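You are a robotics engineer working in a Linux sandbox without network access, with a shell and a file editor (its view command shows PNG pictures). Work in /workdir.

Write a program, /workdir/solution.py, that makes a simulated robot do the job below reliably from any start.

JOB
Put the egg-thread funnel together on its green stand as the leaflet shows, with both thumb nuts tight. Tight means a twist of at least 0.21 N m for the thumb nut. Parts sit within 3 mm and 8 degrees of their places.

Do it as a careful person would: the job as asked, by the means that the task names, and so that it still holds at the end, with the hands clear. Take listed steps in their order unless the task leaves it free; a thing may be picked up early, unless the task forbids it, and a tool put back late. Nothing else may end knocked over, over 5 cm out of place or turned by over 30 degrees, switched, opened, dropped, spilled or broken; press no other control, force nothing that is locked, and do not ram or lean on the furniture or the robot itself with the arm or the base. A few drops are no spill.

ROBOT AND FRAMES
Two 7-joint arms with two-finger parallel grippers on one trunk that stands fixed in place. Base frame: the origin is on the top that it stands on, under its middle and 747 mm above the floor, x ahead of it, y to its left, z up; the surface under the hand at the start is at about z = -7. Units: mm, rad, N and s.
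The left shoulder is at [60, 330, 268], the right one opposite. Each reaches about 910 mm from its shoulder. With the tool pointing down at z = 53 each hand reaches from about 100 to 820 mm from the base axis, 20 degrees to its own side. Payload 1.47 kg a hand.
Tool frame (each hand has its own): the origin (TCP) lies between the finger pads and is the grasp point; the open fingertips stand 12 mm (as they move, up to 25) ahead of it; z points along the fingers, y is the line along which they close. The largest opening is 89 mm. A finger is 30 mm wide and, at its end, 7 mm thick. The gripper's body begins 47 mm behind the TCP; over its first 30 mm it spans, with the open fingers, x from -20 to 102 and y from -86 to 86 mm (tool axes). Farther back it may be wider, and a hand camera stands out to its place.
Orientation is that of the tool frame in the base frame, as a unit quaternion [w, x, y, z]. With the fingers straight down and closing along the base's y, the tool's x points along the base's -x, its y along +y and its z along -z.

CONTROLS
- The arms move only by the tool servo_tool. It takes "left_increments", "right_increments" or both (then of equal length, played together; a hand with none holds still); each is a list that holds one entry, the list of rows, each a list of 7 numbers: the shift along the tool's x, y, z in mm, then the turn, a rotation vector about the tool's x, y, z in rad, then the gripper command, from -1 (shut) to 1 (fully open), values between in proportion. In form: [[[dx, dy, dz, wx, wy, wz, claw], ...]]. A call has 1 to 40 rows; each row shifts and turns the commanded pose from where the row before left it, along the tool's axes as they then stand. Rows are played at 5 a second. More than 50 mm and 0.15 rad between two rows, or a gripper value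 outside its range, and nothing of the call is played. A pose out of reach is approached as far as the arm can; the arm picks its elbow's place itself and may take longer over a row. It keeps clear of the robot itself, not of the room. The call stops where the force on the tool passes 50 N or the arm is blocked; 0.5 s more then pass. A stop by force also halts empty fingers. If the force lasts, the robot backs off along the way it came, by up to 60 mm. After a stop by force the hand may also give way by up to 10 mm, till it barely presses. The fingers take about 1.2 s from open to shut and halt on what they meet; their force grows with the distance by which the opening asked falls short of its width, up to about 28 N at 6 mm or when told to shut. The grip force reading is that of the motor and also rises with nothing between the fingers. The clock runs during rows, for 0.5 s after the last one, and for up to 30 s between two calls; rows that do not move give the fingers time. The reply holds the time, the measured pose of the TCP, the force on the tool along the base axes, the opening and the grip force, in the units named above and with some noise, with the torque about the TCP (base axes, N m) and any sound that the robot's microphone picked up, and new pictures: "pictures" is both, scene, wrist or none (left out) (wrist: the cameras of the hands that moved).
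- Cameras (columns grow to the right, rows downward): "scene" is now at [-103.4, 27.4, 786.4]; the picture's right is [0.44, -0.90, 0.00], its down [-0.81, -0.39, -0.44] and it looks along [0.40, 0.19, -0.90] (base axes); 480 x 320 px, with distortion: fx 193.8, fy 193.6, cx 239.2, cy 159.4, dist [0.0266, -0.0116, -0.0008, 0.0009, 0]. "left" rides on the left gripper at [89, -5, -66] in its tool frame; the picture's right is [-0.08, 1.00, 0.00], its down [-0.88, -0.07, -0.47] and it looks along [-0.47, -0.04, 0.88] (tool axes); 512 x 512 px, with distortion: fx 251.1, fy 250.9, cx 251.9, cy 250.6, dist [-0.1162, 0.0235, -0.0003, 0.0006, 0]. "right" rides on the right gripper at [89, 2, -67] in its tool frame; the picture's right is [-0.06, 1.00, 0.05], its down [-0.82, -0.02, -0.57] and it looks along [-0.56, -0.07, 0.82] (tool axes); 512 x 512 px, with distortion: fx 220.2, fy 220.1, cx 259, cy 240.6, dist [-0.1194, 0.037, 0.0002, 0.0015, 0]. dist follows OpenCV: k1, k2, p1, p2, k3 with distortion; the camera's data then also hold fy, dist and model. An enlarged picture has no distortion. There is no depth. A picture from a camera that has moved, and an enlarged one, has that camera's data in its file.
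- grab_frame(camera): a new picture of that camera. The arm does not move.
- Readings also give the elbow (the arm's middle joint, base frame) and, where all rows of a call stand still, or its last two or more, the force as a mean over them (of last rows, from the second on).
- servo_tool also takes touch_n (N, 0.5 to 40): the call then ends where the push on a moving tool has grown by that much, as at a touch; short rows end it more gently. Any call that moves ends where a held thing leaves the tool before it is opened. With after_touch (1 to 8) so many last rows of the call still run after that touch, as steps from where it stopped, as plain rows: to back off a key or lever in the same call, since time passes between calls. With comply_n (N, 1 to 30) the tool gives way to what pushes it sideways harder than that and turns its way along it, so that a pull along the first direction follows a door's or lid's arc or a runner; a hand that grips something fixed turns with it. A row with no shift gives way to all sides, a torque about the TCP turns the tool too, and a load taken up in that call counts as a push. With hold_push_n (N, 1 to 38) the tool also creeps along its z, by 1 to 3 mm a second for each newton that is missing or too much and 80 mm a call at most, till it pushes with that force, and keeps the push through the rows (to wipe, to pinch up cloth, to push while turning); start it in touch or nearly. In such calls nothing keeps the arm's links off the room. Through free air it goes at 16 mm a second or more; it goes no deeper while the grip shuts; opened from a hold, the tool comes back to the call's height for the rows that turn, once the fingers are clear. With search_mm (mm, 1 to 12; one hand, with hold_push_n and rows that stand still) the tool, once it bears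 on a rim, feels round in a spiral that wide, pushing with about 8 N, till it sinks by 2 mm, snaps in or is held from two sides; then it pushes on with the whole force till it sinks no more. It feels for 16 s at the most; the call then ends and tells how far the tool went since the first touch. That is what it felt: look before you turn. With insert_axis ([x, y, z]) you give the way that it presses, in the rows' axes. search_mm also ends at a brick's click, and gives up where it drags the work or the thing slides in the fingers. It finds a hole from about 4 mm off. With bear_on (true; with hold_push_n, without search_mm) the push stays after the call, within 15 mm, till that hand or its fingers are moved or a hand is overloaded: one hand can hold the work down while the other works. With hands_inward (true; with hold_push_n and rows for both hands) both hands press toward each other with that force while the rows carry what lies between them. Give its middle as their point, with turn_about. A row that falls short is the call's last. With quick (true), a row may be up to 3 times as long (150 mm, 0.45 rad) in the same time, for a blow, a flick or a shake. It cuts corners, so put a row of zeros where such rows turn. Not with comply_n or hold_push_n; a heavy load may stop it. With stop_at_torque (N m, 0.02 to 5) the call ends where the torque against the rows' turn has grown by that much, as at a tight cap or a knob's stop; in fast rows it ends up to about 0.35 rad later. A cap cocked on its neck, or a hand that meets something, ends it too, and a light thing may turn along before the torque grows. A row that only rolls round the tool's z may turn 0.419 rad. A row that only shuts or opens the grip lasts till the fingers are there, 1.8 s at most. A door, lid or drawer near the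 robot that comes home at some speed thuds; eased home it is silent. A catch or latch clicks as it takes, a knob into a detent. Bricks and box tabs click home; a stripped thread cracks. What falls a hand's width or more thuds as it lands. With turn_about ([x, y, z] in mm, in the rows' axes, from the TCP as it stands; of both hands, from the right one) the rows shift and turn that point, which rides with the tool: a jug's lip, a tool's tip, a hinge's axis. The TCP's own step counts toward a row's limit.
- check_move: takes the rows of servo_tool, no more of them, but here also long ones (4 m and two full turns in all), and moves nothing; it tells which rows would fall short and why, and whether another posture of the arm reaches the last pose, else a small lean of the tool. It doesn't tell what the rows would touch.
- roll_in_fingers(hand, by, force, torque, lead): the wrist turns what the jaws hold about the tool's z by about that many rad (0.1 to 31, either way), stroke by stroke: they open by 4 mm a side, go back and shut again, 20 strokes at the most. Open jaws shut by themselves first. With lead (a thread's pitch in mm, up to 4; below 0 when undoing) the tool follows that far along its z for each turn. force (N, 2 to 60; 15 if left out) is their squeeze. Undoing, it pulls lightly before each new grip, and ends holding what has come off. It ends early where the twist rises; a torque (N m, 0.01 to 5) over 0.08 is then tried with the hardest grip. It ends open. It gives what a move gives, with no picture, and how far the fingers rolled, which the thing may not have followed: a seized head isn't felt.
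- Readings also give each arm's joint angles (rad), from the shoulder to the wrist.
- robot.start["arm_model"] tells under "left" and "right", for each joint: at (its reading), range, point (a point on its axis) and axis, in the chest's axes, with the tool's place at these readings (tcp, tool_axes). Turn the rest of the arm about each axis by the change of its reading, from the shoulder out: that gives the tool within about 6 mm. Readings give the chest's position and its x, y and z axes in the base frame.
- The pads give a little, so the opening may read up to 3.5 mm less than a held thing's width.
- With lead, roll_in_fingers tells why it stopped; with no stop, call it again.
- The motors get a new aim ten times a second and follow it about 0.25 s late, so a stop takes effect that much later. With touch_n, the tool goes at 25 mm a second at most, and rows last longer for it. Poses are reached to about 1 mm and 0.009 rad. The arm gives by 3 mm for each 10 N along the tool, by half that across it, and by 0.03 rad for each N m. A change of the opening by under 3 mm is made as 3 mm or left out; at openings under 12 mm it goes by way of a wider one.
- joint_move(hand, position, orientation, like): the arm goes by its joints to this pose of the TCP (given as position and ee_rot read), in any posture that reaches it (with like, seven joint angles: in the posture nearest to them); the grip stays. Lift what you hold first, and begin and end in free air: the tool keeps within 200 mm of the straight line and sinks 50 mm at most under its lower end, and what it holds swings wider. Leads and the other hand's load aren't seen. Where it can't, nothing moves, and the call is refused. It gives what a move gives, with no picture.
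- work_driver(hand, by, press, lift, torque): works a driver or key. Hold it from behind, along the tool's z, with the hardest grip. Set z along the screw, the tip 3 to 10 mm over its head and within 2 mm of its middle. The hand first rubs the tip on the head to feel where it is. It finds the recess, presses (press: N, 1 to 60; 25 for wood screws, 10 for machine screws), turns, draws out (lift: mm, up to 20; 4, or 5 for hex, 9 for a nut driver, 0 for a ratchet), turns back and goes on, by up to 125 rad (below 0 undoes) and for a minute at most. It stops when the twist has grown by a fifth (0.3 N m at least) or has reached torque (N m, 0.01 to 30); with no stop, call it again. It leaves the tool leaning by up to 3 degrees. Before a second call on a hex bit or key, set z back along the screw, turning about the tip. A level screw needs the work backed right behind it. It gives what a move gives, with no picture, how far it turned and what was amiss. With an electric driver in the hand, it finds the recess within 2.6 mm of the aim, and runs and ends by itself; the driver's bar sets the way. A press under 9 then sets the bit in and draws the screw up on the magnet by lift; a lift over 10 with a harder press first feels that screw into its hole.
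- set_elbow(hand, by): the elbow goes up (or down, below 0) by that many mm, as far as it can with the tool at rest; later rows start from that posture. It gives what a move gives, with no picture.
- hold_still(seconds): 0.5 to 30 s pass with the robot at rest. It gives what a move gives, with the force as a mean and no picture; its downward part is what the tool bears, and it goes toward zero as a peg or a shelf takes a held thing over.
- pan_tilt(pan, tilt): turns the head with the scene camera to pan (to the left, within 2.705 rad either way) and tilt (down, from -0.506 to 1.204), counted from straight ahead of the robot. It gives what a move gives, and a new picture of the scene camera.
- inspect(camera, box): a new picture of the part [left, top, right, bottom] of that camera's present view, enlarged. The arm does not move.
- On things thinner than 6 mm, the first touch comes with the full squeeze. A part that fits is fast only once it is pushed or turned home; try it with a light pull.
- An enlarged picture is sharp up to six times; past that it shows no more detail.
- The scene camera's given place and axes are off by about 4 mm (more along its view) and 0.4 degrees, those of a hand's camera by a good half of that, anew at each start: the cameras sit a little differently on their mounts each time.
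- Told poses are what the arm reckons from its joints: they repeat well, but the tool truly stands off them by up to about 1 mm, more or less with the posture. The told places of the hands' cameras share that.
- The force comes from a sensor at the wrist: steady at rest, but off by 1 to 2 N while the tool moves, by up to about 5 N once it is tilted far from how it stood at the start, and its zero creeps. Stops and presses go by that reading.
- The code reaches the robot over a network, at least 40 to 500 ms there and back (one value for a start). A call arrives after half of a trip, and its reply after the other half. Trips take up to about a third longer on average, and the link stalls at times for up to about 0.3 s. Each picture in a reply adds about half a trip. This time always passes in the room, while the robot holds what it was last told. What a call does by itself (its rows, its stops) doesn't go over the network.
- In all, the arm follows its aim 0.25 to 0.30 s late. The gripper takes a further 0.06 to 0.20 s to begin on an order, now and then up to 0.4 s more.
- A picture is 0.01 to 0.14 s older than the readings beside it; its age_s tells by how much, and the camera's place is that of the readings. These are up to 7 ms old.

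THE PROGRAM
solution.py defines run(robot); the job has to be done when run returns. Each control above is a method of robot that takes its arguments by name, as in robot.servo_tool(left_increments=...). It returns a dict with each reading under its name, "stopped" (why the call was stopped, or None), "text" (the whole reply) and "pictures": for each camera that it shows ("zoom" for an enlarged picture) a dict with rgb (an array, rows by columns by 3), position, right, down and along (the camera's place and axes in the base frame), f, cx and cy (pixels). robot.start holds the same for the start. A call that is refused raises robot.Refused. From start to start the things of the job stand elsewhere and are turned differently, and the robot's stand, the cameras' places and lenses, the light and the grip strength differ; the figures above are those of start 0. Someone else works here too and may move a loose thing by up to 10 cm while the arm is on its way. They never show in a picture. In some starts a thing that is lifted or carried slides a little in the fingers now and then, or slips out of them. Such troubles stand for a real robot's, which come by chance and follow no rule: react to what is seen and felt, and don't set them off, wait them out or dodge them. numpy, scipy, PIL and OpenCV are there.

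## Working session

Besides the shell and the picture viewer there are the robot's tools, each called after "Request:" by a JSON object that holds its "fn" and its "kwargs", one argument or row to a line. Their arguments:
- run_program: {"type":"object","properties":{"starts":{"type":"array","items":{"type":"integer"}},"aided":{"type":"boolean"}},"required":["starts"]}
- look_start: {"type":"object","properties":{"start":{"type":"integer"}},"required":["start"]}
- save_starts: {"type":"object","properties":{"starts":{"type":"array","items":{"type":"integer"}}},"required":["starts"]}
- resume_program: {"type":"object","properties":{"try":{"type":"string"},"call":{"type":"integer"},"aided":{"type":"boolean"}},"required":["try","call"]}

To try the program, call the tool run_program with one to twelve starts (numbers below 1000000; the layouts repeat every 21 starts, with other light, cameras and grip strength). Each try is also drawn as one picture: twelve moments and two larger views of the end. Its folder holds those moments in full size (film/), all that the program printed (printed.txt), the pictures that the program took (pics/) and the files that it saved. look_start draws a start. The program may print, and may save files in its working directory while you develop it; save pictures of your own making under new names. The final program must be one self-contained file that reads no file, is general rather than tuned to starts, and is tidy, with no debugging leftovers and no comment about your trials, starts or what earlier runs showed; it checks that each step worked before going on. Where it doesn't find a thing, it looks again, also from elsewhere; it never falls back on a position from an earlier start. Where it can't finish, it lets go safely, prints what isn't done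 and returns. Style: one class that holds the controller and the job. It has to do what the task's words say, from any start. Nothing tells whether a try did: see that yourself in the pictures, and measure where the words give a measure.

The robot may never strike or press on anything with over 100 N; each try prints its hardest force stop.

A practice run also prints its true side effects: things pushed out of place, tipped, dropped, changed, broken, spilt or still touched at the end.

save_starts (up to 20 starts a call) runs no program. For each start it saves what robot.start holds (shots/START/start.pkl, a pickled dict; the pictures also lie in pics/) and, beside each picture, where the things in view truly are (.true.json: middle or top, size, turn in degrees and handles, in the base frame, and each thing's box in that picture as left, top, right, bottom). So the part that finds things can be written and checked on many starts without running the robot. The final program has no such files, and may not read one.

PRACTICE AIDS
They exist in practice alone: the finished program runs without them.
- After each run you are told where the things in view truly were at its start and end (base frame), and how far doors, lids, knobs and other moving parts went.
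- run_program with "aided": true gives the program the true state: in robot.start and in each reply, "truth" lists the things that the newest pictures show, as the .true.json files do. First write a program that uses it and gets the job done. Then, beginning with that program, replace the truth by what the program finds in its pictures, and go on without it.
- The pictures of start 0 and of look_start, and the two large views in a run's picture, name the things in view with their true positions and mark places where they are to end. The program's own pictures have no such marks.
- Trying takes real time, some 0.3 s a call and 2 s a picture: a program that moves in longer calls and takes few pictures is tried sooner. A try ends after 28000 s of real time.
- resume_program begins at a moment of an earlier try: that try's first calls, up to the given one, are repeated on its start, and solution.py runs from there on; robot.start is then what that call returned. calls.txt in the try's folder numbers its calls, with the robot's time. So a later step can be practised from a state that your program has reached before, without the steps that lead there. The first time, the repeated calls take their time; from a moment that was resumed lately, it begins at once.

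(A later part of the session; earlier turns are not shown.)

```bash
cd /workdir && cat src/a_geometry.py src/b_arm.py src/c_things.py
```

```text
"""Puts the egg-thread funnel together on its stand.

Every thing is a solid model that is found in the hand cameras' pictures by its colours and then
fitted to their edges. The same models keep the arms clear and show which grips will do.
Lengths are in mm, angles in rad, and a pose is a 4 x 4 matrix.
"""
from collections import namedtuple
from contextlib import suppress
from itertools import compress, islice, product
from types import SimpleNamespace

import cv2
import numpy as np
from scipy import ndimage
from scipy.spatial.transform import Rotation

HANDS = ("left", "right")
UP = np.array([0.0, 0.0, 1.0])


# Vectors and poses

def norm(v):
    return np.sqrt(dot(v, v))


def dot(a, b):
    return np.einsum("...i,...i", a, b)


def unit(v):
    return v / np.maximum(norm(v), 1e-9)[..., None]


def cross(a, b):
    return a[..., [1, 2, 0]] * b[..., [2, 0, 1]] - a[..., [2, 0, 1]] * b[..., [1, 2, 0]]


def shift(x=0.0, y=0.0, z=0.0):
    """Poses that shift by these amounts, which may be arrays."""
    offset = np.stack(np.broadcast_arrays(x, y, z), -1)
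    poses = np.tile(np.eye(4), offset.shape[:-1] + (1, 1))
    poses[..., :3, 3] = offset
    return poses


def turn(x=0.0, y=0.0, z=0.0):
    """Poses that turn by this rotation vector, whose parts may be arrays."""
    vector = np.stack(np.broadcast_arrays(x, y, z), -1)
    poses = np.tile(np.eye(4), vector.shape[:-1] + (1, 1))
    poses[..., :3, :3] = Rotation.from_rotvec(vector.reshape(-1, 3)).as_matrix().reshape(vector.shape + (3,))
    return poses


def inverse(pose):
    return np.linalg.inv(pose)


def turn_vector(pose):
    return Rotation.from_matrix(pose[..., :3, :3]).as_rotvec()


def placed(pose, points):
    return points @ np.swapaxes(pose[..., :3, :3], -1, -2) + pose[..., None, :3, 3]


def local(pose, points):
    return (points - pose[:3, 3]) @ pose[:3, :3]


def grid(*axes):
    """All combinations of these values, one flat array for each."""
    return [values.ravel() for values in np.meshgrid(*axes, indexing="ij")]


# Solids: a shape is a list of bands, upright prisms with round corners that may flare or be holes.
# "drawn" names the edges that show: the lower rim (0), the upper one (1), the sides (s), only as an outline (o).

Band = namedtuple("Band", "length width corner z0 z1 x y flare hole drawn", defaults=(0, 0, 0, False, "01s"))


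def disc(diameter, z0, z1, **more):
    return Band(diameter, diameter, diameter / 2, z0, z1, **more)


def band_distance(band, points):
    z = points[..., 2]
    flare = band.flare * np.clip((z - band.z0) / (band.z1 - band.z0), 0, 1) if band.flare else 0
    dx = np.abs(points[..., 0] - band.x) - band.length / 2 + band.corner
    dy = np.abs(points[..., 1] - band.y) - band.width / 2 + band.corner
    side = box_distance(dx, dy) - band.corner - flare
    return box_distance(side, np.maximum(band.z0 - z, z - band.z1))


def box_distance(a, b):
    return np.sqrt(np.maximum(a, 0) ** 2 + np.maximum(b, 0) ** 2) + np.minimum(np.maximum(a, b), 0)


def distance(shape, points, holes=False):
    """Signed distances of points from a shape, whose holes count as filled unless asked for."""
    gap = np.min([band_distance(band, points) for band in shape if not band.hole], axis=0)
    for band in shape:
        if holes and band.hole:
            gap = np.maximum(gap, -band_distance(band._replace(z0=band.z0 - 1, z1=band.z1 + 1), points))
    return gap


def bounds(shape):
    middle = np.array([(band.x, band.y, (band.z0 + band.z1) / 2) for band in shape])
    half = np.array([(band.length, band.width, band.z1 - band.z0) for band in shape]) / 2
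    half[:, :2] += [[max(band.flare, 0)] for band in shape]
    return (middle - half).min(0), (middle + half).max(0)


def rim(band, step):
    """Points round the foot of a band, and their outward normals."""
    straight = np.array([band.length, band.width]) / 2 - band.corner
    count = max(int(np.ceil(np.pi / 2 * band.corner / step)), 0 if straight.any() else 4)
    points, normals = [], []
    for k, side in enumerate(np.array([(1, 0), (0, 1), (-1, 0), (0, -1)])):
        along = np.array([-side[1], side[0]])
        half = abs(straight @ along)
        n = int(np.ceil(2 * half / step))
        run = ((2 * np.arange(n) + 1) / max(n, 1) - 1) * half
        angle = (k + (np.arange(count) + 0.5) / max(count, 1)) * np.pi / 2
        points += [side * straight + run[:, None] * along, np.tile((side + along) * straight, (count, 1))]
        normals += [np.tile(side, (n, 1)), np.c_[np.cos(angle), np.sin(angle)]]
    normals = np.pad(np.vstack(normals), ((0, 0), (0, 1)))
    points = np.pad(np.vstack(points), ((0, 0), (0, 1))) + [band.x, band.y, band.z0]
    return points + band.corner * normals, normals


def skin(shape, step):
    """Points on the upper and lower rims of a shape's solid bands."""
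    points = []
    for band in shape:
        if not band.hole:
            foot, normals = rim(band, step)
            points += [foot, foot + band.flare * normals + (band.z1 - band.z0) * UP]
    return np.vstack(points)


def clearance(balls, solids, horizon=60.0):
    """For each set of balls (sets, balls, xyz and radius) its least distance from the (shape, pose) pairs."""
    centres, radii = balls[..., :3].reshape(-1, 3), balls[..., 3].ravel()
    gaps = np.full(len(radii), horizon)
    spread = radii.max(initial=0) + horizon
    low, high = centres.min(0, initial=np.inf) - spread, centres.max(0, initial=-np.inf) + spread
    for shape, pose in solids:
        first, last = bounds(shape)
        middle = placed(pose, (first + last) / 2)[0]
        half = np.abs(pose[:3, :3]) @ (last - first) / 2
        if np.all(middle + half > low) and np.all(middle - half < high):
            reach = np.abs(centres - middle) - half
            near = np.flatnonzero(np.maximum(np.maximum(reach[:, 0], reach[:, 1]), reach[:, 2]) - radii < horizon)
            gaps[near] = np.minimum(gaps[near], distance(shape, local(pose, centres[near])) - radii[near])
    return gaps.reshape(balls.shape[:-1]).min(-1)


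def ball_clearance(balls, others):
    """For each set of balls its least distance from the other balls (one set for all, or one each)."""
    a, b = balls[..., :3], others[..., :3]
    squares = dot(a, a)[..., None] + dot(b, b)[..., None, :] - 2 * a @ np.swapaxes(b, -1, -2)
    return (np.sqrt(np.maximum(squares, 0)) - balls[..., 3:] - others[..., None, :, 3]).min((-1, -2))


def carried(poses, balls):
    centres = placed(poses, balls[:, :3])
    return np.concatenate([centres, np.broadcast_to(balls[:, 3:], centres.shape[:-1] + (1,))], -1)


# The arms

Chain = namedtuple("Chain", "shoulder first zero limits upper fore hand side bends")
JOINT_WEIGHTS = np.array([1, 1, 0.8, 0.8, 0.5, 0.6, 0.3])
LONGEST_HOP = np.array([1.3, 1.3, 1.3, 1.3, 1.3, 1.3, 1.8])
EASY_BENDS = np.array([(-0.85, 2.15), (-0.5, 2.0), (-0.1, 1.65), (-0.7, 2.55), (-0.2, 2.2)])


def other_hand(hand):
    return HANDS[hand == "left"]


def twist(before, axis, after):
    return np.arctan2(dot(cross(axis, before), after), dot(before, after))


def spin(v, axis, angle):
    return np.cos(angle)[..., None] * v + np.sin(angle)[..., None] * cross(axis, v)


def make_chain(model, chest):
    """An arm's lengths and joint zeros, and how it bends for each distance from shoulder to wrist."""
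    points, axes = np.array(model["point"]) + chest, unit(np.array(model["axis"]))
    tool = np.array(model["tool_axes"])
    row = np.vstack([(1, 0, 0), axes, tool[0]])

    def link(along, across, offset):
        return np.array([axes[along], cross(axes[along], axes[across])]) @ offset

    chain = Chain(points[0], axes[0], np.array(model["at"]) - twist(row[:-2], row[1:-1], row[2:]),
                  np.array(model["range"]), link(2, 3, points[3] - points[0]), link(4, 3, points[4] - points[3]),
                  link(6, 5, np.array(model["tcp"]) + chest - points[4]), np.sign(axes[6] @ tool[2]), None)
    joints = np.zeros((200, 7))
    joints[:, 3] = np.linspace(chain.limits[3, 1], 0.42, 200)
    a, _, wrist, _ = forward(chain, joints)
    out = unit(wrist - chain.shoulder)
    aside = cross(a[4], out)
    return chain._replace(bends=[norm(wrist - chain.shoulder)] + [dot(a[i], v) for i in (3, 5) for v in (out, aside)])


def forward(chain, joints):
    """Joint axes (1 to 7), elbows, wrists and tool poses of these postures."""
    angles = np.atleast_2d(joints) - chain.zero
    a = [np.tile(axis, (len(angles), 1)) for axis in ((1.0, 0.0, 0.0), chain.first)]
    for i in range(7):
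        a.append(spin(a[i], a[i + 1], angles[:, i]))
    elbow = chain.shoulder + chain.upper[0] * a[3] + chain.upper[1] * cross(a[3], a[4])
    wrist = elbow + chain.fore[0] * a[5] + chain.fore[1] * cross(a[5], a[4])
    tool = shift(*(wrist + chain.hand[0] * a[7] + chain.hand[1] * cross(a[7], a[6])).T)
    tool[:, :3, :3] = np.stack([a[8], chain.side * cross(a[7], a[8]), chain.side * a[7]], -1)
    return a, elbow, wrist, tool


def postures(chain, tool):
    """Postures that reach a tool pose, spread over the last joint's range and round the elbow's circle."""
    a7, a8 = chain.side * tool[:3, 2], tool[:3, 0]

    def wrists(last):
        a6 = spin(a8, a7, chain.zero[6] - last)
        reach = tool[:3, 3] - chain.hand[0] * a7 - chain.hand[1] * cross(a7, a6) - chain.shoulder
        out = unit(reach)
        aside = a6 - dot(a6, out)[:, None] * out
        bend = [np.interp(norm(reach), chain.bends[0], part, np.nan, np.nan)[:, None] for part in chain.bends[1:]]
        return a6, out, unit(aside), bend, bend[2][:, 0] * dot(out, a6), bend[3][:, 0] * norm(aside)

    last, swivel = np.linspace(*chain.limits[6], 72), np.linspace(0.05, np.pi - 0.05, 21)
    steady, swaying = wrists(last)[4:]
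    misfit = steady[:, None] + swaying[:, None] * np.cos(swivel)
    i, j = np.nonzero(misfit[:-1] * misfit[1:] < 0)
    roots = last[i] + (last[1] - last[0]) * misfit[i, j] / (misfit[i, j] - misfit[i + 1, j])
    direct = np.abs(steady) < np.abs(swaying)
    last, swivel = np.r_[roots, last[direct]], np.r_[swivel[j], np.arccos(-steady[direct] / swaying[direct])]
    a6, out, aside, bend, _, _ = wrists(np.tile(last, 2))
    aside = spin(aside, out, np.r_[swivel, -swivel])
    a3, a5 = bend[0] * out + bend[1] * aside, bend[2] * out + bend[3] * aside
    a2 = unit(cross(chain.first, a3))
    row = np.concatenate([np.stack(np.broadcast_arrays((1, 0, 0), chain.first, way * a2, a3, cross(out, aside), a5, a6,
                                                       a7, a8), 1) for way in (1, -1)])
    middle = chain.limits.mean(1)
    joints = (twist(row[:, :-2], row[:, 1:-1], row[:, 2:]) + chain.zero - middle + np.pi) % (2 * np.pi) - np.pi + middle
    return joints[np.all((joints > chain.limits[:, 0]) & (joints < chain.limits[:, 1]), 1)]


def strain(chain, joints):
    """How far postures are from the easy ones, which have the elbow up and room in every joint."""
    room = np.minimum(joints - chain.limits[:, 0], chain.limits[:, 1] - joints)
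    cramped = np.maximum(0.25 - room, 0) ** 2 @ (20, 20, 20, 100, 20, 20, 20)
    return joints[:, 2] ** 2 + 0.25 * joints[:, 4] ** 2 + cramped + 3 * (joints[:, 5] < 0.1)


def apart(joints, others):
    return norm((joints - others) * JOINT_WEIGHTS)


def unlike(chain, joints, like):
    """How much postures differ from another one, by the elbow's place and the wrist's joints."""
    moved = norm(forward(chain, joints)[1] - forward(chain, like)[1])
    return moved / 250 + norm((np.atleast_2d(joints) - like) * [0.15, 0.15, 0.15, 0, 0.5, 0.5, 0.5])


def nearest(chain, tool, like):
    """The posture for a tool pose that the arm would come to from a like one, or None."""
    joints = postures(chain, tool)
    cost = unlike(chain, joints, like)
    return joints[cost.argmin()] if np.any(cost < 1.2) else None


def easy_postures(sweep, lean, bend, tilt=0.0, roll=0.0):
    """Postures with the arm in an upright plane and the tool tilted in it from straight down."""
    return np.stack(np.broadcast_arrays(sweep, lean, 0, bend, 0, np.pi - lean - bend + tilt, roll), -1)


def arm_balls(chain, joints):
    """Balls round the column and upper arm, balls round the forearm and wrist, and the tool poses."""
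    a, elbow, wrist, tool = forward(chain, joints)
    a2, upper, a4, fore, a6, ahead = (chain.side * axis for axis in a[2:8])
    shoulder, flange = chain.shoulder + 0 * elbow, tool[:, :3, 3] - 150 * ahead
    inner = [(shoulder - drop * UP, 50) for drop in range(0, 280, 35)]
    inner += [(shoulder + 45 * a2, 52), (shoulder + 85 * a2, 50), (shoulder + 85 * a2 + 60 * upper, 48),
              (shoulder + 50 * a2 + 120 * upper, 48), (shoulder + 180 * upper, 48), (shoulder + 235 * upper, 48),
              (elbow, 50), (elbow - 70 * a4, 48), (elbow + 70 * a4, 48)]
    outer = [(wrist - 270 * fore, 70), (wrist - 200 * fore, 50), (wrist - 140 * fore, 46), (wrist - 80 * fore, 52),
             (wrist + 40 * a6, 42), (wrist - 40 * a6, 42), (wrist, 42),
             (flange - 97 * ahead, 44), (flange - 50 * ahead, 42), (flange - 5 * ahead, 40)]
    inner, outer = (np.stack([np.c_[centre, np.full(len(centre), radius)] for centre, radius in balls], 1)
                    for balls in (inner, outer))
    return inner, outer, tool


def fingertip(opening):
    """How far the fingertips stand ahead of the TCP."""
    return np.sqrt(55 ** 2 - (opening / 2 - 9) ** 2) - 29.9


def finger_balls(opening):
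    """Small balls that fill both fingers, with points on their sharp edges, in the tool's frame."""
    rows = [grid(np.linspace(-11.5, 11.5, 5), 3.5, np.linspace(3.5, 38, 7), 3.5),
            grid(np.linspace(-11.5, 11.5, 5), 8.5, np.linspace(17.5, 38, 4), 3.5),
            grid(np.linspace(-15, 15, 7), (0, 7), 0, 0), grid((-15, 15), (0, 7), (5, 10, 15), 0),
            grid((-8, 8), 11, 46, 8), grid((-6, 6), 19, 54, 8), grid((-6, 6), 26, 62, 9)]
    x, y, back, radius = np.concatenate(rows, 1)
    return np.vstack([np.c_[x, side * (opening / 2 + y), fingertip(opening) - back, radius] for side in (1, -1)])


def palm_balls(opening):
    """Balls round the gripper's knuckles and body, and last its camera, in the tool's frame."""
    knuckle = 48 + 0.3 * opening
    return np.array([(0, y, -58, 14) for y in (-knuckle, knuckle)] + [(0, y, -68, 22) for y in (-34, -12, 12, 34)]
                    + [(0, -26, -95, 32), (0, 26, -95, 32), (0, 0, -130, 44), (-36, 0, -92, 22),
                       (50, 0, -115, 20), (75, 0, -95, 18), (94, 0, -73, 20)], float)


def hand_balls(opening):
    return np.vstack([finger_balls(opening), palm_balls(opening)])


def gripping_balls(opening, width):
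    """Balls round a hand that shuts from an opening to a width."""
    return np.vstack([finger_balls(opening), finger_balls(width), palm_balls(opening) + (0, 0, 0, 3)])


# The things: each has its origin in the middle of its underside and its length along x

Kind = namedtuple("Kind", "name shape colour grain rests grip", defaults=(None,))
Grip = namedtuple("Grip", "width heights depths yaws shifts pitches corners skews squeezed",
                  defaults=(2, (0, -10, 10, -25, 25), (0, 0.14, 0.3, 0.45, 0.6, -0.14, -0.3), (0,), (0,), 0))
Step = namedtuple("Step", "kind host seat entry drop")
Move = namedtuple("Move", "hand hold pose opening way joints cost")
HOVER, CLEAR, PATIENCE = 81, 30, 900
FEELING = (0, 0, 0), (1.5, 0, 0), (-1.5, 0, 0), (0, 1.5, 0), (0, -1.5, 0), (0, 0, 0.013), (0, 0, -0.013)
THREAD_PITCH, STROKE, SNUG, TIGHTENING = 1.25, 2.6, 0.27, 0.35
STUDS, SPOUT_HOLES = (-106, 106), (-46, -23, 0, 23, 46)
PINS = (55, 31), (55, -31), (-55, 31), (-55, -31), (79, 0), (-79, 0)


def strip(thickness):
    return [Band(244, 56, 15, 0, thickness)] + [disc(9, 0, thickness, x=x, hole=True) for x in STUDS]


def post(x):
    return [disc(32, 15, 18.5, x=x), disc(20, 18.5, 94, x=x), disc(20, 94, 95, x=x, flare=-1, drawn=""),
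            disc(8, 95, 116.8, x=x, drawn="s"), disc(8, 116.8, 118, x=x, flare=-1.2, drawn="1")]


def pin(x, y):
    return [disc(6, 15, 19, x=x, y=y, drawn="s"), disc(6, 19, 23, x=x, y=y, flare=-1.6, drawn="1")]


FLAT, HANGING = shift(), shift(-4, 0, 5.5) @ turn(y=0.17)
TABLE = Kind("table", [Band(820, 1290, 0, -30, 0)], "table", 30, [FLAT])
LEAFLET = Kind("leaflet", [Band(420, 297, 0, -1, 0, drawn="1")]
               + [Band(420, 260 - depth, 0, -depth, -1, y=25 - depth / 2, drawn="") for depth in (45, 90, 135, 180)],
               "pale", 24, [shift(z=132.5) @ turn(x=1.103)])
STAND = Kind("stand", [Band(270, 110, 5, 4.5, 8.5), Band(266, 106, 4, 0, 15, drawn="")]
             + [band for x in STUDS for band in post(x)] + [band for place in PINS for band in pin(*place)],
             "green", 12, [FLAT])
RACK = Kind("spout rack", [Band(192, 52, 2, 0, 36)], "wood", 12, [FLAT, shift(z=26) @ turn(x=np.pi / 2)])
REST = Kind("plate rest", [Band(162, 140, 0, 0, 4, drawn="1")]
            + [Band(12, 140, 0, 4, 18, x=x, drawn="1") for x in (-75, 75)], "wood", 12, [FLAT])
PAN = Kind("drip pan", [Band(150, 54, 5, 0, 26), Band(145, 49, 0, 2.5, 26, hole=True, drawn="1")],
           "pale", 9, [FLAT], Grip(54, (17,), (8, 2)))
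PLATE = Kind("spout plate", strip(8) + [disc(9.4, 0, 8, x=x, hole=True) for x in SPOUT_HOLES],
             "pale", 9, [FLAT, shift(z=18)], Grip(56, (4,), (8, 2.4)))
GASKET = Kind("gasket", strip(4) + [Band(120, 40, 0, 0, 4, hole=True)],
              "red", 9, [FLAT, shift(z=18)], Grip(56, (2,), (5, 0.6), squeezed=45))
FUNNEL = Kind("funnel", strip(2) + [Band(125, 45, 3, 2, 60), Band(120, 40, 0, 0, 60, hole=True)],
              "copper", 9, [FLAT], Grip(45, (46,), (11, 0)))
SIEVE = Kind("sieve", [Band(117, 37, 3, 0, 25, drawn="0"), Band(130, 50, 5, 25, 36),
                       Band(114, 34, 0, 2, 36, hole=True, drawn="1")], "pale", 9, [FLAT], Grip(50, (30.5,), (7, 3)))
LID = Kind("lid", [Band(112, 32, 2, 0, 7, drawn=""), Band(130, 50, 5, 7, 10), disc(20, 10, 29, drawn="s"),
                   disc(20, 29, 32, flare=-3)], "copper", 9, [FLAT],
           Grip(20, (22,), (7, 3), 12, (0,), corners=(0, -7, 7)))
NUT = Kind("thumb nut", [disc(17.8, 0, 7, drawn="0s"), disc(8.3, 0, 5, hole=True, drawn="0"),
                         disc(29.8, 7, 18, drawn="01so"), disc(29.8, 18, 20, flare=-2, drawn="1o")],
           "black", 6, [FLAT, *shift((-10, -13, 0), 0, (7.2, 15, 20)) @ turn(y=(0.9, 1.5, np.pi))],
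           Grip(30, (14,), (3,), 16, (0,), np.arange(-13, 14) * 0.2, (0, -7, 7)))
SPOUT = Kind("spout", [disc(3.2, 0, 21, flare=2.8, drawn="0s"), disc(8.8, 21, 30, drawn="s"), disc(15.85, 30, 41),
                       disc(10.8, 32, 41, hole=True, drawn="1")],
             "brass", 4.5, [shift(-20, 0, 1.7) @ turn(y=1.385), HANGING],
             Grip(16, (35.5, 32), (3.7,), 8, (0,), np.arange(-19, 20) * 0.135, (0, -6, 6, -10.4, 10.4),
                  (0, 0.4, -0.4, 0.9, -0.9)))
INVENTORY = [LEAFLET, STAND, GASKET, FUNNEL, PLATE, RACK, REST, PAN, SIEVE, LID] + 2 * [NUT] + 5 * [SPOUT]

# The leaflet's steps: a part's seat on its host, how far above it the part enters, and from how high it may slide home
STEPS = ([Step(PAN, STAND, shift(z=15), 103, 2), Step(PLATE, STAND, shift(z=95), 23, 3)]
         + [Step(SPOUT, PLATE, shift(x, 0, -22), 30, 19) for x in SPOUT_HOLES]
         + [Step(GASKET, STAND, shift(z=103), 15, 17), Step(FUNNEL, STAND, shift(z=107), 11, 3)]
         + [Step(NUT, STAND, shift(x, 0, 110), 8, 10) for x in STUDS]
         + [Step(SIEVE, FUNNEL, shift(z=35), 25, 3), Step(LID, SIEVE, shift(z=29), 7, 2.5)])

# The least and the most brightness, warmth and greenness of each colour, counted from the table's
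COLOURS = {"table": ((-0.3, -0.05, -0.03), (0.3, 0.05, 0.03)), "green": ((-1.1, -0.2, 0.1), (0.0, 0.25, 0.4)),
           "pale": ((-0.7, 0.22, -0.13), (0.7, 0.52, 0.07)), "black": ((-2.5, 0.05, -0.13), (-0.85, 0.4, 0.02)),
           "wood": ((-0.9, 0.62, -0.12), (0.3, 1.3, 0.12)), "copper": ((-1.7, 0.7, -0.35), (-0.25, 2.2, 0.15)),
           "red": ((-1.0, 0.85, -1.2), (-0.2, 2.4, -0.18)), "brass": ((-1.8, 0.45, 0.0), (-0.1, 1.5, 0.3))}

MAST = [disc(107, -20, 2), disc(101, 0, 46), disc(90, 46, 64), disc(70, 64, 90), Band(203, 54, 5, 87, 107, x=-28),
        Band(80, 44, 20, 107, 900, x=-40)]
MAST_BALLS = np.array([(0, 0, 15, 58), (45, 0, 100, 38), (0, 0, 85, 42), (-60, 0, 100, 40)]
                      + [(-25, 0, z, 28) for z in range(130, 700, 35)], float)
ARM_FOOT = [Band(166, 136, 0, -20, 0, x=-6), disc(126, 0, 12), Band(50, 56, 0, 10, 55, x=-70)]
ARM_COLUMN = [disc(122, 0, 35), disc(133, 35, 320)]
WALLS = [Band(3000, 1000, 0, -1000, 2000, y=1145), Band(1000, 3000, 0, -1000, 2000, x=930)]
GROUND = [Band(4000, 4000, 0, -1000, 0)]
TALLEST, WHOLE_TABLE = 275, (400, 635)


def make_thing(kind, pose):
    return SimpleNamespace(kind=kind, pose=pose, support=0.0, shown=0, seated=False, tries=0)


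def middle(thing):
    return placed(thing.pose, np.mean(bounds(thing.kind.shape), 0))[0]


def lowest(thing):
    return placed(thing.pose, skin(thing.kind.shape, 12))[:, 2].min()


def is_round(kind):
    return kind is NUT or kind is SPOUT


def as_held(kind, opening):
    """A kind of part as it is between the fingers, which make a soft one narrower."""
    share = opening / kind.grip.width if kind.grip.squeezed else 1
    return kind._replace(shape=[band._replace(width=share * band.width, corner=share * band.corner)
                                for band in kind.shape])


def levelled(kind, pose):
    """A round thing's pose, rolled about its axis till its y is level."""
    if is_round(kind) and pose[2, 2] < 0.999:
        return pose @ turn(z=np.arctan2(-pose[2, 1], -pose[2, 0]))
    return pose


def tumbles(nut, ground):
    """Poses of a nut on each of its faces and turned every way, with its knob where it is and above the ground."""
    place = shift(*placed(nut.pose, 13 * UP)[0, :2], max(lowest(nut), ground))
    return [pose for rest in NUT.rests
            for pose in place @ turn(z=np.linspace(0, 2 * np.pi, 12 if abs(rest[2, 2]) < 0.9 else 1, False)) @ rest]


def holds(grip):
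    """Tool poses in a part's frame that grip it, and how much speaks against each."""
    x, z, yaw, pitch, corner, depth = grid(grip.shifts, grip.heights, np.linspace(0, 2 * np.pi, grip.yaws, False),
                                           grip.pitches, grip.corners, grip.depths)
    poses = shift(x, 0, z) @ turn(z=yaw) @ turn(x=np.pi) @ turn(y=pitch)
    costs = (np.abs(x) + np.abs(corner)) / 20 + np.abs(pitch) + (depth != grip.depths[0]) + 2 * (z != grip.heights[0])
    return poses @ shift(corner, 0, depth - fingertip(grip.width)), costs


def as_balls(kind):
    return np.pad(skin(kind.shape, 12), ((0, 0), (0, 1)))
```

```bash
cd /workdir && cat src/d_sight.py src/e_fit.py
```

```text
# Pictures

def camera_pose(picture):
    pose = shift(*picture["position"])
    pose[:3, :3] = Rotation.from_matrix(np.c_[picture["right"], picture["down"], picture["along"]]).as_matrix()
    return pose


def make_view(camera, picture, robot_balls=None, loads=()):
    """A picture in logarithmic colours, with its camera's data and the robot and its loads as they stood."""
    rgb = np.asarray(picture["rgb"], np.float32)
    return SimpleNamespace(camera=camera, eye=camera_pose(picture), balls=robot_balls, loads=list(loads),
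                           focal=np.array([picture["f"], picture.get("fy", picture["f"])]),
                           middle=np.array([picture["cx"], picture["cy"]]),
                           lens=np.array(picture.get("dist", np.zeros(5)), float), size=np.array(rgb.shape[1::-1]),
                           tone=cv2.GaussianBlur(np.log(rgb + 15), (0, 0), 0.8), hue=None, free=None)


def pixels(view, points):
    """Where points fall in a view; those behind the camera or far to its side fall outside."""
    seen = local(view.eye, points)
    x, y = (seen[..., i] / np.maximum(seen[..., 2], 1e-3) for i in (0, 1))
    k1, k2, p1, p2, _ = view.lens
    square = np.minimum(x * x + y * y, 3.5)
    gain = 1 + k1 * square + k2 * square ** 2 + 2 * p1 * y + 2 * p2 * x
    return np.stack([x * gain + p2 * square, y * gain + p1 * square], -1) * view.focal + view.middle


def in_picture(view, uv, margin=3):
    return np.all((uv > margin) & (uv < view.size - 1 - margin), -1)


def sample(image, uv):
    uv = np.clip(uv, -9, 999).astype(np.float32)
    return cv2.remap(image, uv[..., 0], uv[..., 1], cv2.INTER_LINEAR, borderMode=cv2.BORDER_REPLICATE)


def behind_balls(eye, points, balls, margin=0.0):
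    """Which of the points the balls hide from the eye."""
    centres = balls[:, :3] - eye
    along = unit(points - eye) @ centres.T
    return np.any((along > 0) & (along < norm(points - eye)[:, None])
                  & (dot(centres, centres) - along ** 2 < (balls[:, 3] + margin) ** 2), 1)


def sight_lines(view, step):
    """Directions through the middles of a view's blocks of step x step pixels."""
    v, u = np.meshgrid(*(np.arange((step - 1) / 2, n, step) for n in view.size[::-1]), indexing="ij")
    matrix = np.array([[view.focal[0], 0, view.middle[0]], [0, view.focal[1], view.middle[1]], [0, 0, 1]])
    flat = cv2.undistortPoints(np.stack([u, v], -1).reshape(-1, 1, 2), matrix, view.lens).reshape(u.shape + (2,))
    return unit(np.dstack([flat, np.ones(u.shape)])) @ view.eye[:3, :3].T


# Finding things by colour

def read_colours(view, table):
    """Gives a view its hues, counted from the table's, and marks the pixels that the robot leaves free."""
    lines, eye = sight_lines(view, 4), view.eye[:3, 3]
    free = ~behind_balls(eye, eye + 3000 * lines.reshape(-1, 3), view.balls, 2).reshape(lines.shape[:2])
    ground = local(table, eye + lines * ((table[2, 3] - eye[2]) / np.minimum(lines[..., 2:], -1e-3)))
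    view.hue = view.tone @ np.float32([[1 / 3, 1, -0.5], [1 / 3, 0, 1], [1 / 3, -1, -0.5]])
    blocks = cv2.resize(view.hue, free.shape[::-1], interpolation=cv2.INTER_AREA)
    top = blocks[free & (distance(TABLE.shape, ground) < 1)]
    view.free = cv2.resize(np.float32(free * (len(top) > 200)), view.size, interpolation=cv2.INTER_NEAREST)
    if len(top) > 200:
        usual = np.median(top[top[:, 1] <= np.median(top[:, 1])], 0)
        for _ in range(5):
            usual = np.average(top, 0, np.exp(-np.sum(((top - usual) / (0.4, 0.15, 0.08)) ** 2, 1)) + 1e-9)
        view.hue -= np.float32(usual)


def cover(views, shape, pose):
    """Takes the pixels that a known solid fills out of the search."""
    for view in views:
        for band in shape:
            uv = pixels(view, placed(pose, skin([band._replace(hole=False)], 20)))
            if in_picture(view, uv, -50).any():
                outline = cv2.convexHull(np.int32(np.clip(uv, -5000, 5000).round()))
                cv2.polylines(cv2.fillConvexPoly(view.free, outline, 0), [outline], True, 0, 2)


def colour_layer(colour, views, points):
    """How much of a colour the views show at a sheet of points, on average."""
    total, weight = np.zeros((2,) + points.shape[:2], np.float32)
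    low, high = np.float32(COLOURS[colour])
    for view in views:
        excess = (view.hue - np.clip(view.hue, low, high)) / np.float32([0.25, 0.1, 0.05])
        uv = pixels(view, points)
        share = sample(view.free, uv) * in_picture(view, uv)
        total += share * sample(np.exp(-dot(excess, excess)), uv)
        weight += share
    return (total + 0.02) / (weight + 0.1)


def footprint(shape, rest, grain, count=70):
    """Points on top of a resting shape, close to its outline, and as many just outside it."""
    cell, shape = grain / 3, [band for band in shape if band.drawn]
    corners = placed(rest, skin(shape, grain))
    low, high = corners.min(0) - [2 * grain, 2 * grain, 0], corners.max(0) + [2 * grain, 2 * grain, 0]
    axes = [np.linspace(a, b, int((b - a) / cell) + 2) for a, b in zip(low, high)]
    points = np.stack(np.meshgrid(*axes, indexing="ij"), -1)
    solid = distance(shape, local(rest, points), holes=True) < cell / 4
    covered, top = solid.any(2), np.max(solid * (points[..., 2] - low[2]), 2) + low[2]
    outline = ndimage.binary_fill_holes(covered)
    nearest = ndimage.distance_transform_edt(~covered, return_indices=True)[1]
    points = np.dstack([points[:, :, 0, :2], top[tuple(nearest)]])
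    depth, away = ndimage.distance_transform_edt(outline), ndimage.distance_transform_edt(~outline)
    pick = np.random.default_rng(0).choice
    return pick(points[covered & (depth <= 5)], count), pick(points[(away > 1) & (away <= 5)], count)


def search(kind, rest, views, area, reach, count):
    """The likeliest poses of a resting thing by its colour in all views, within reach along an area's x and y."""
    cell = kind.grain / 3
    points = np.vstack(footprint(kind.shape, rest, kind.grain))
    signs = np.repeat([2, -2], len(points) // 2) / len(points)
    heights = np.round(points[:, 2] / kind.grain) * kind.grain
    radius = norm(points[:, :2]).max()
    pad = int(radius / cell) + 2
    rows, columns = (2 * np.array(reach) / cell).astype(int) + 1
    corner = area @ shift(-reach[0], -reach[1])
    x, y = np.meshgrid(cell * np.arange(-pad, rows + pad), cell * np.arange(-pad, columns + pad), indexing="ij")
    layers = {z: colour_layer(kind.colour, views, placed(corner, np.dstack([x, y, 0 * x + z]))) for z in set(heights)}
    best, best_yaw = np.full((rows, columns), -1, np.float32), np.zeros((rows, columns))
    for yaw in np.arange(0, 2 * np.pi, kind.grain / radius):
        score = np.zeros((rows, columns), np.float32)
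        offsets = np.round(placed(turn(z=yaw), points)[:, :2] / cell).astype(int) + pad
        for (i, j), z, sign in zip(offsets, heights, signs):
            score += np.float32(sign) * layers[z][i:i + rows, j:j + columns]
        best_yaw[score > best] = yaw
        best = np.maximum(best, score)
    peaks = np.argwhere((best == ndimage.maximum_filter(best, 7)) & (best > 0.1))
    peaks = sorted(map(tuple, peaks), key=lambda peak: -best[peak])[:count]
    return [(best[i, j], corner @ shift(cell * i, cell * j) @ turn(z=best_yaw[i, j]) @ rest) for i, j in peaks]


# Fitting things to edges

# How far a thing is likely to be off along and about three axes
RESTING = np.array([6, 6, 0.3, 1e-4, 1e-4, 0.15])
LEVEL = np.array([6, 6, 3, 1e-4, 1e-4, 0.15])
LOOSE = np.array([6, 6, 3, 0.1, 0.1, 0.15])
TIPPING = np.array([6, 6, 1, 0.1, 0.1, 0.15])
STANDING = np.array([3, 3, 0.7, 1e-4, 1e-4, 0.02])
SEATED = np.array([1, 1, 3, 0.02, 0.02, 0.01])
HELD = np.array([3, 0.7, 2, 0.015, 0.05, 0.03])


def hidden(shape, points, eye):
    """Which of the points a shape hides from the eye."""
    way = eye - points + 1e-9
    ends = (np.array(bounds(shape))[:, None] - points) / way
    first, last = np.maximum(ends.min(0).max(1), 0.7 / norm(way)), np.minimum(ends.max(0).min(1), 1)
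    crossed = first < last
    if crossed.any():
        along = first[crossed, None] + (last - first)[crossed, None] * np.linspace(0, 1, 32) ** 1.5
        probes = points[crossed, None] + along[..., None] * way[crossed, None]
        crossed[crossed] = np.any(distance(shape, probes, holes=True) < -0.3, 1)
    return crossed


def in_the_open(points, eye, scene):
    """Which of the points none of the (shape, pose) pairs hides from the eye."""
    keep = np.full(len(points), True)
    for shape, pose in scene:
        if keep.any():
            keep[keep] = ~hidden(shape, local(pose, points[keep]), local(pose, eye))
    return keep


def edges(shape, eye, step, pixel):
    """Points on those edges of a shape that face the eye, and their tangents."""
    found = []
    for band in shape:
        height, axis = band.z1 - band.z0, eye[:2] - (band.x, band.y)
        foot, normal = rim(band, step)
        rise, tangent = band.flare * normal + height * UP, cross(UP, normal)
        wall_seen = (dot(normal - UP * band.flare / height, eye - foot) > 0) != band.hole
        distinct = (np.abs(dot(rise, unit(cross(tangent, eye - foot)))) > 3 * pixel) & ("o" not in band.drawn)
        for end, points, face_seen in (("0", foot, eye[2] < band.z0), ("1", foot + rise, eye[2] > band.z1)):
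            keep = (end in band.drawn) & ((wall_seen != face_seen) | wall_seen & (distinct | band.hole))
            found.append((points[keep], tangent[keep]))
        lean = (band.corner + band.flare * (eye[2] - band.z0) / height) / norm(axis)
        if "s" in band.drawn and band.length == 2 * band.corner and not band.hole and abs(lean) < 1:
            share = np.linspace(0, 1, 2 * max(2, int(height / step)) + 1)[1::2, None]
            for angle in np.arctan2(axis[1], axis[0]) + np.array([1, -1]) * np.arccos(lean):
                normal = np.array([np.cos(angle), np.sin(angle), 0])
                rise = band.flare * normal + height * UP
                found.append(((band.x, band.y, band.z0) + band.corner * normal + share * rise, unit(rise) + 0 * share))
    return [np.concatenate(part) for part in zip(*found)]


def visible_edges(view, thing, scene):
    """Points and tangents of the edges of a thing that neither it, the robot nor the (shape, pose) pairs hide."""
    shape, eye = thing.kind.shape, view.eye[:3, 3]
    pixel = norm(eye - middle(thing)) / view.focal[0]
    step = max(np.ptp(bounds(shape), axis=0).max() / 70, 2.5 * pixel)
    points, tangents = edges(shape, local(thing.pose, eye), step, pixel)
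    points, tangents = placed(thing.pose, points), tangents @ thing.pose[:3, :3].T
    keep = in_picture(view, pixels(view, points), 5) & ~behind_balls(eye, points, view.balls, 1)
    keep[keep] = in_the_open(points[keep], eye, [(shape, thing.pose)] + view.loads + scene)
    return points[keep], tangents[keep]


def steps_across(view, points, tangents, spread):
    """For each edge point: pixels across its edge per mm, and offsets and strengths of nearby steps in colour."""
    uv = pixels(view, points)
    along = unit(pixels(view, points + 0.1 * tangents) - uv)
    across = along[:, ::-1] * (1, -1)
    slope = np.stack([dot(pixels(view, points + 0.1 * axis) - uv, across) / 0.1 for axis in np.eye(3)], -1)
    width = max(spread * np.median(norm(slope)), 0.9)
    offsets = np.arange(-int(5 * width) - 4, int(5 * width) + 5) / 2
    line = uv[:, None] + offsets[:, None] * across[:, None]
    before, profile, after = (sample(view.tone, line + side * along[:, None]) for side in (-1.2, 0, 1.2))
    profile = (before + profile + after) / 3
    change = norm(profile[:, 2:] - profile[:, :-2])
    a, b, c = change[:, :-2], change[:, 1:-1], change[:, 2:]
    strength = np.where((b > a) & (b >= c), np.maximum(b - 0.5 * norm(after - before)[:, 2:-2], 0), 0)
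    offsets = offsets[2:-2] + 0.25 * (a - c) / np.minimum(a - 2 * b + c, -1e-9)
    best = np.argsort(-strength, 1)[:, :4]
    return slope, np.take_along_axis(offsets, best, 1), np.take_along_axis(strength, best, 1), width


def twists(points, slope, centre, axes):
    """Pixels that edge points move for shifts along and turns about axes through a centre."""
    return np.c_[slope @ axes, cross(points - centre, slope) @ axes]


def fit(things, views, scene, slack, spreads, axes=np.eye(3), mount_slack=1e-6):
    """Moves things, within their slack along and about the axes, till their edges lie on those in the views.

    Each spread is one round's reach in mm. Sets each thing's support, the share of its edges that were
    found, and returns by how much the hand cameras seem to sit off their assumed places.
    """
    count = len(things) + len(HANDS)
    stiffness = np.r_[np.resize(slack, 6 * len(things)), np.resize(mount_slack, 12)] ** -2.0
    total, errors = np.zeros(6 * count), {hand: shift() for hand in HANDS}
    for spread in spreads:
        terms = []
        for i, thing in enumerate(things):
            others = scene + [(other.kind.shape, other.pose) for other in things if other is not thing]
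            for view in views:
                points, tangents = visible_edges(view, thing, others) if in_sight(view, thing) else ((), ())
                if len(points) > 3:
                    slope, *steps = steps_across(view, points, tangents, spread)
                    columns = np.r_[6 * i + np.arange(6), 6 * (len(things) + HANDS.index(view.camera)) + np.arange(6)]
                    terms.append((i, columns, *steps, np.c_[twists(points, slope, middle(thing), axes),
                                                            -twists(points, slope, view.eye[:3, 3], view.eye[:3, :3])]))
        change = np.zeros(6 * count)
        for _ in range(4):
            matrix, pull, found = np.diag(stiffness), -stiffness * (total + change), np.zeros((2, len(things)))
            for i, columns, offsets, strengths, width, moves in terms:
                misses = offsets - (moves @ change[columns])[:, None]
                weights = strengths ** 2 / (strengths ** 2 + 0.05 ** 2) * np.exp(-0.5 * (misses / width) ** 2)
                best = np.arange(len(misses)), np.argmax(weights * np.sqrt(strengths), 1)
                weighted = moves.T * weights[best] * 0.3 / (width ** 2 + 1)
                matrix[np.ix_(columns, columns)] += weighted @ moves
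                pull[columns] += weighted @ misses[best]
                found[:, i] += weights[best].sum(), len(misses)
            change += np.linalg.solve(matrix, pull)
        total += change
        for thing, step, matched, shown in zip(things, change.reshape(-1, 6), *found):
            centre = middle(thing)
            thing.pose = shift(*centre + axes @ step[:3]) @ turn(*axes @ step[3:]) @ shift(*-centre) @ thing.pose
            thing.support, thing.shown = matched / (shown + 5), shown
        for hand, step in zip(HANDS, change.reshape(-1, 6)[len(things):]):
            errors[hand] = errors[hand] @ shift(*step[:3]) @ turn(*step[3:])
            for view in views:
                view.eye = view.eye @ shift(*step[:3]) @ turn(*step[3:]) if view.camera == hand else view.eye
    return errors


def evidence(thing):
    """How much the edges that were found, less those that weren't, speak for a fitted thing."""
    return (thing.support - 0.3) * thing.shown


def best_fit(kind, poses, views, scene, slack, axes=np.eye(3), enough=0.55):
    """The thing that fits the views best from one of these poses, unless the first has support enough."""
    things = [make_thing(kind, pose) for pose in poses]
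    for thing in things:
        if things[0].support < enough:
            fit([thing], views, scene, slack, np.array([0.35, 0.2, 0.1, 0.05]) * kind.grain, axes)
    return max(things, key=lambda thing: max(evidence(thing), 0) + thing.support)


def in_sight(view, thing):
    """Whether a view may show a thing, and not from too flat an angle."""
    size, way = norm(np.ptp(bounds(thing.kind.shape), axis=0)) / 2, view.eye[:3, 3] - middle(thing)
    near = in_picture(view, pixels(view, middle(thing)), -size * view.focal[0] / norm(way))
    return near and (norm(way) < 350 or unit(way)[2] > 0.6)
```

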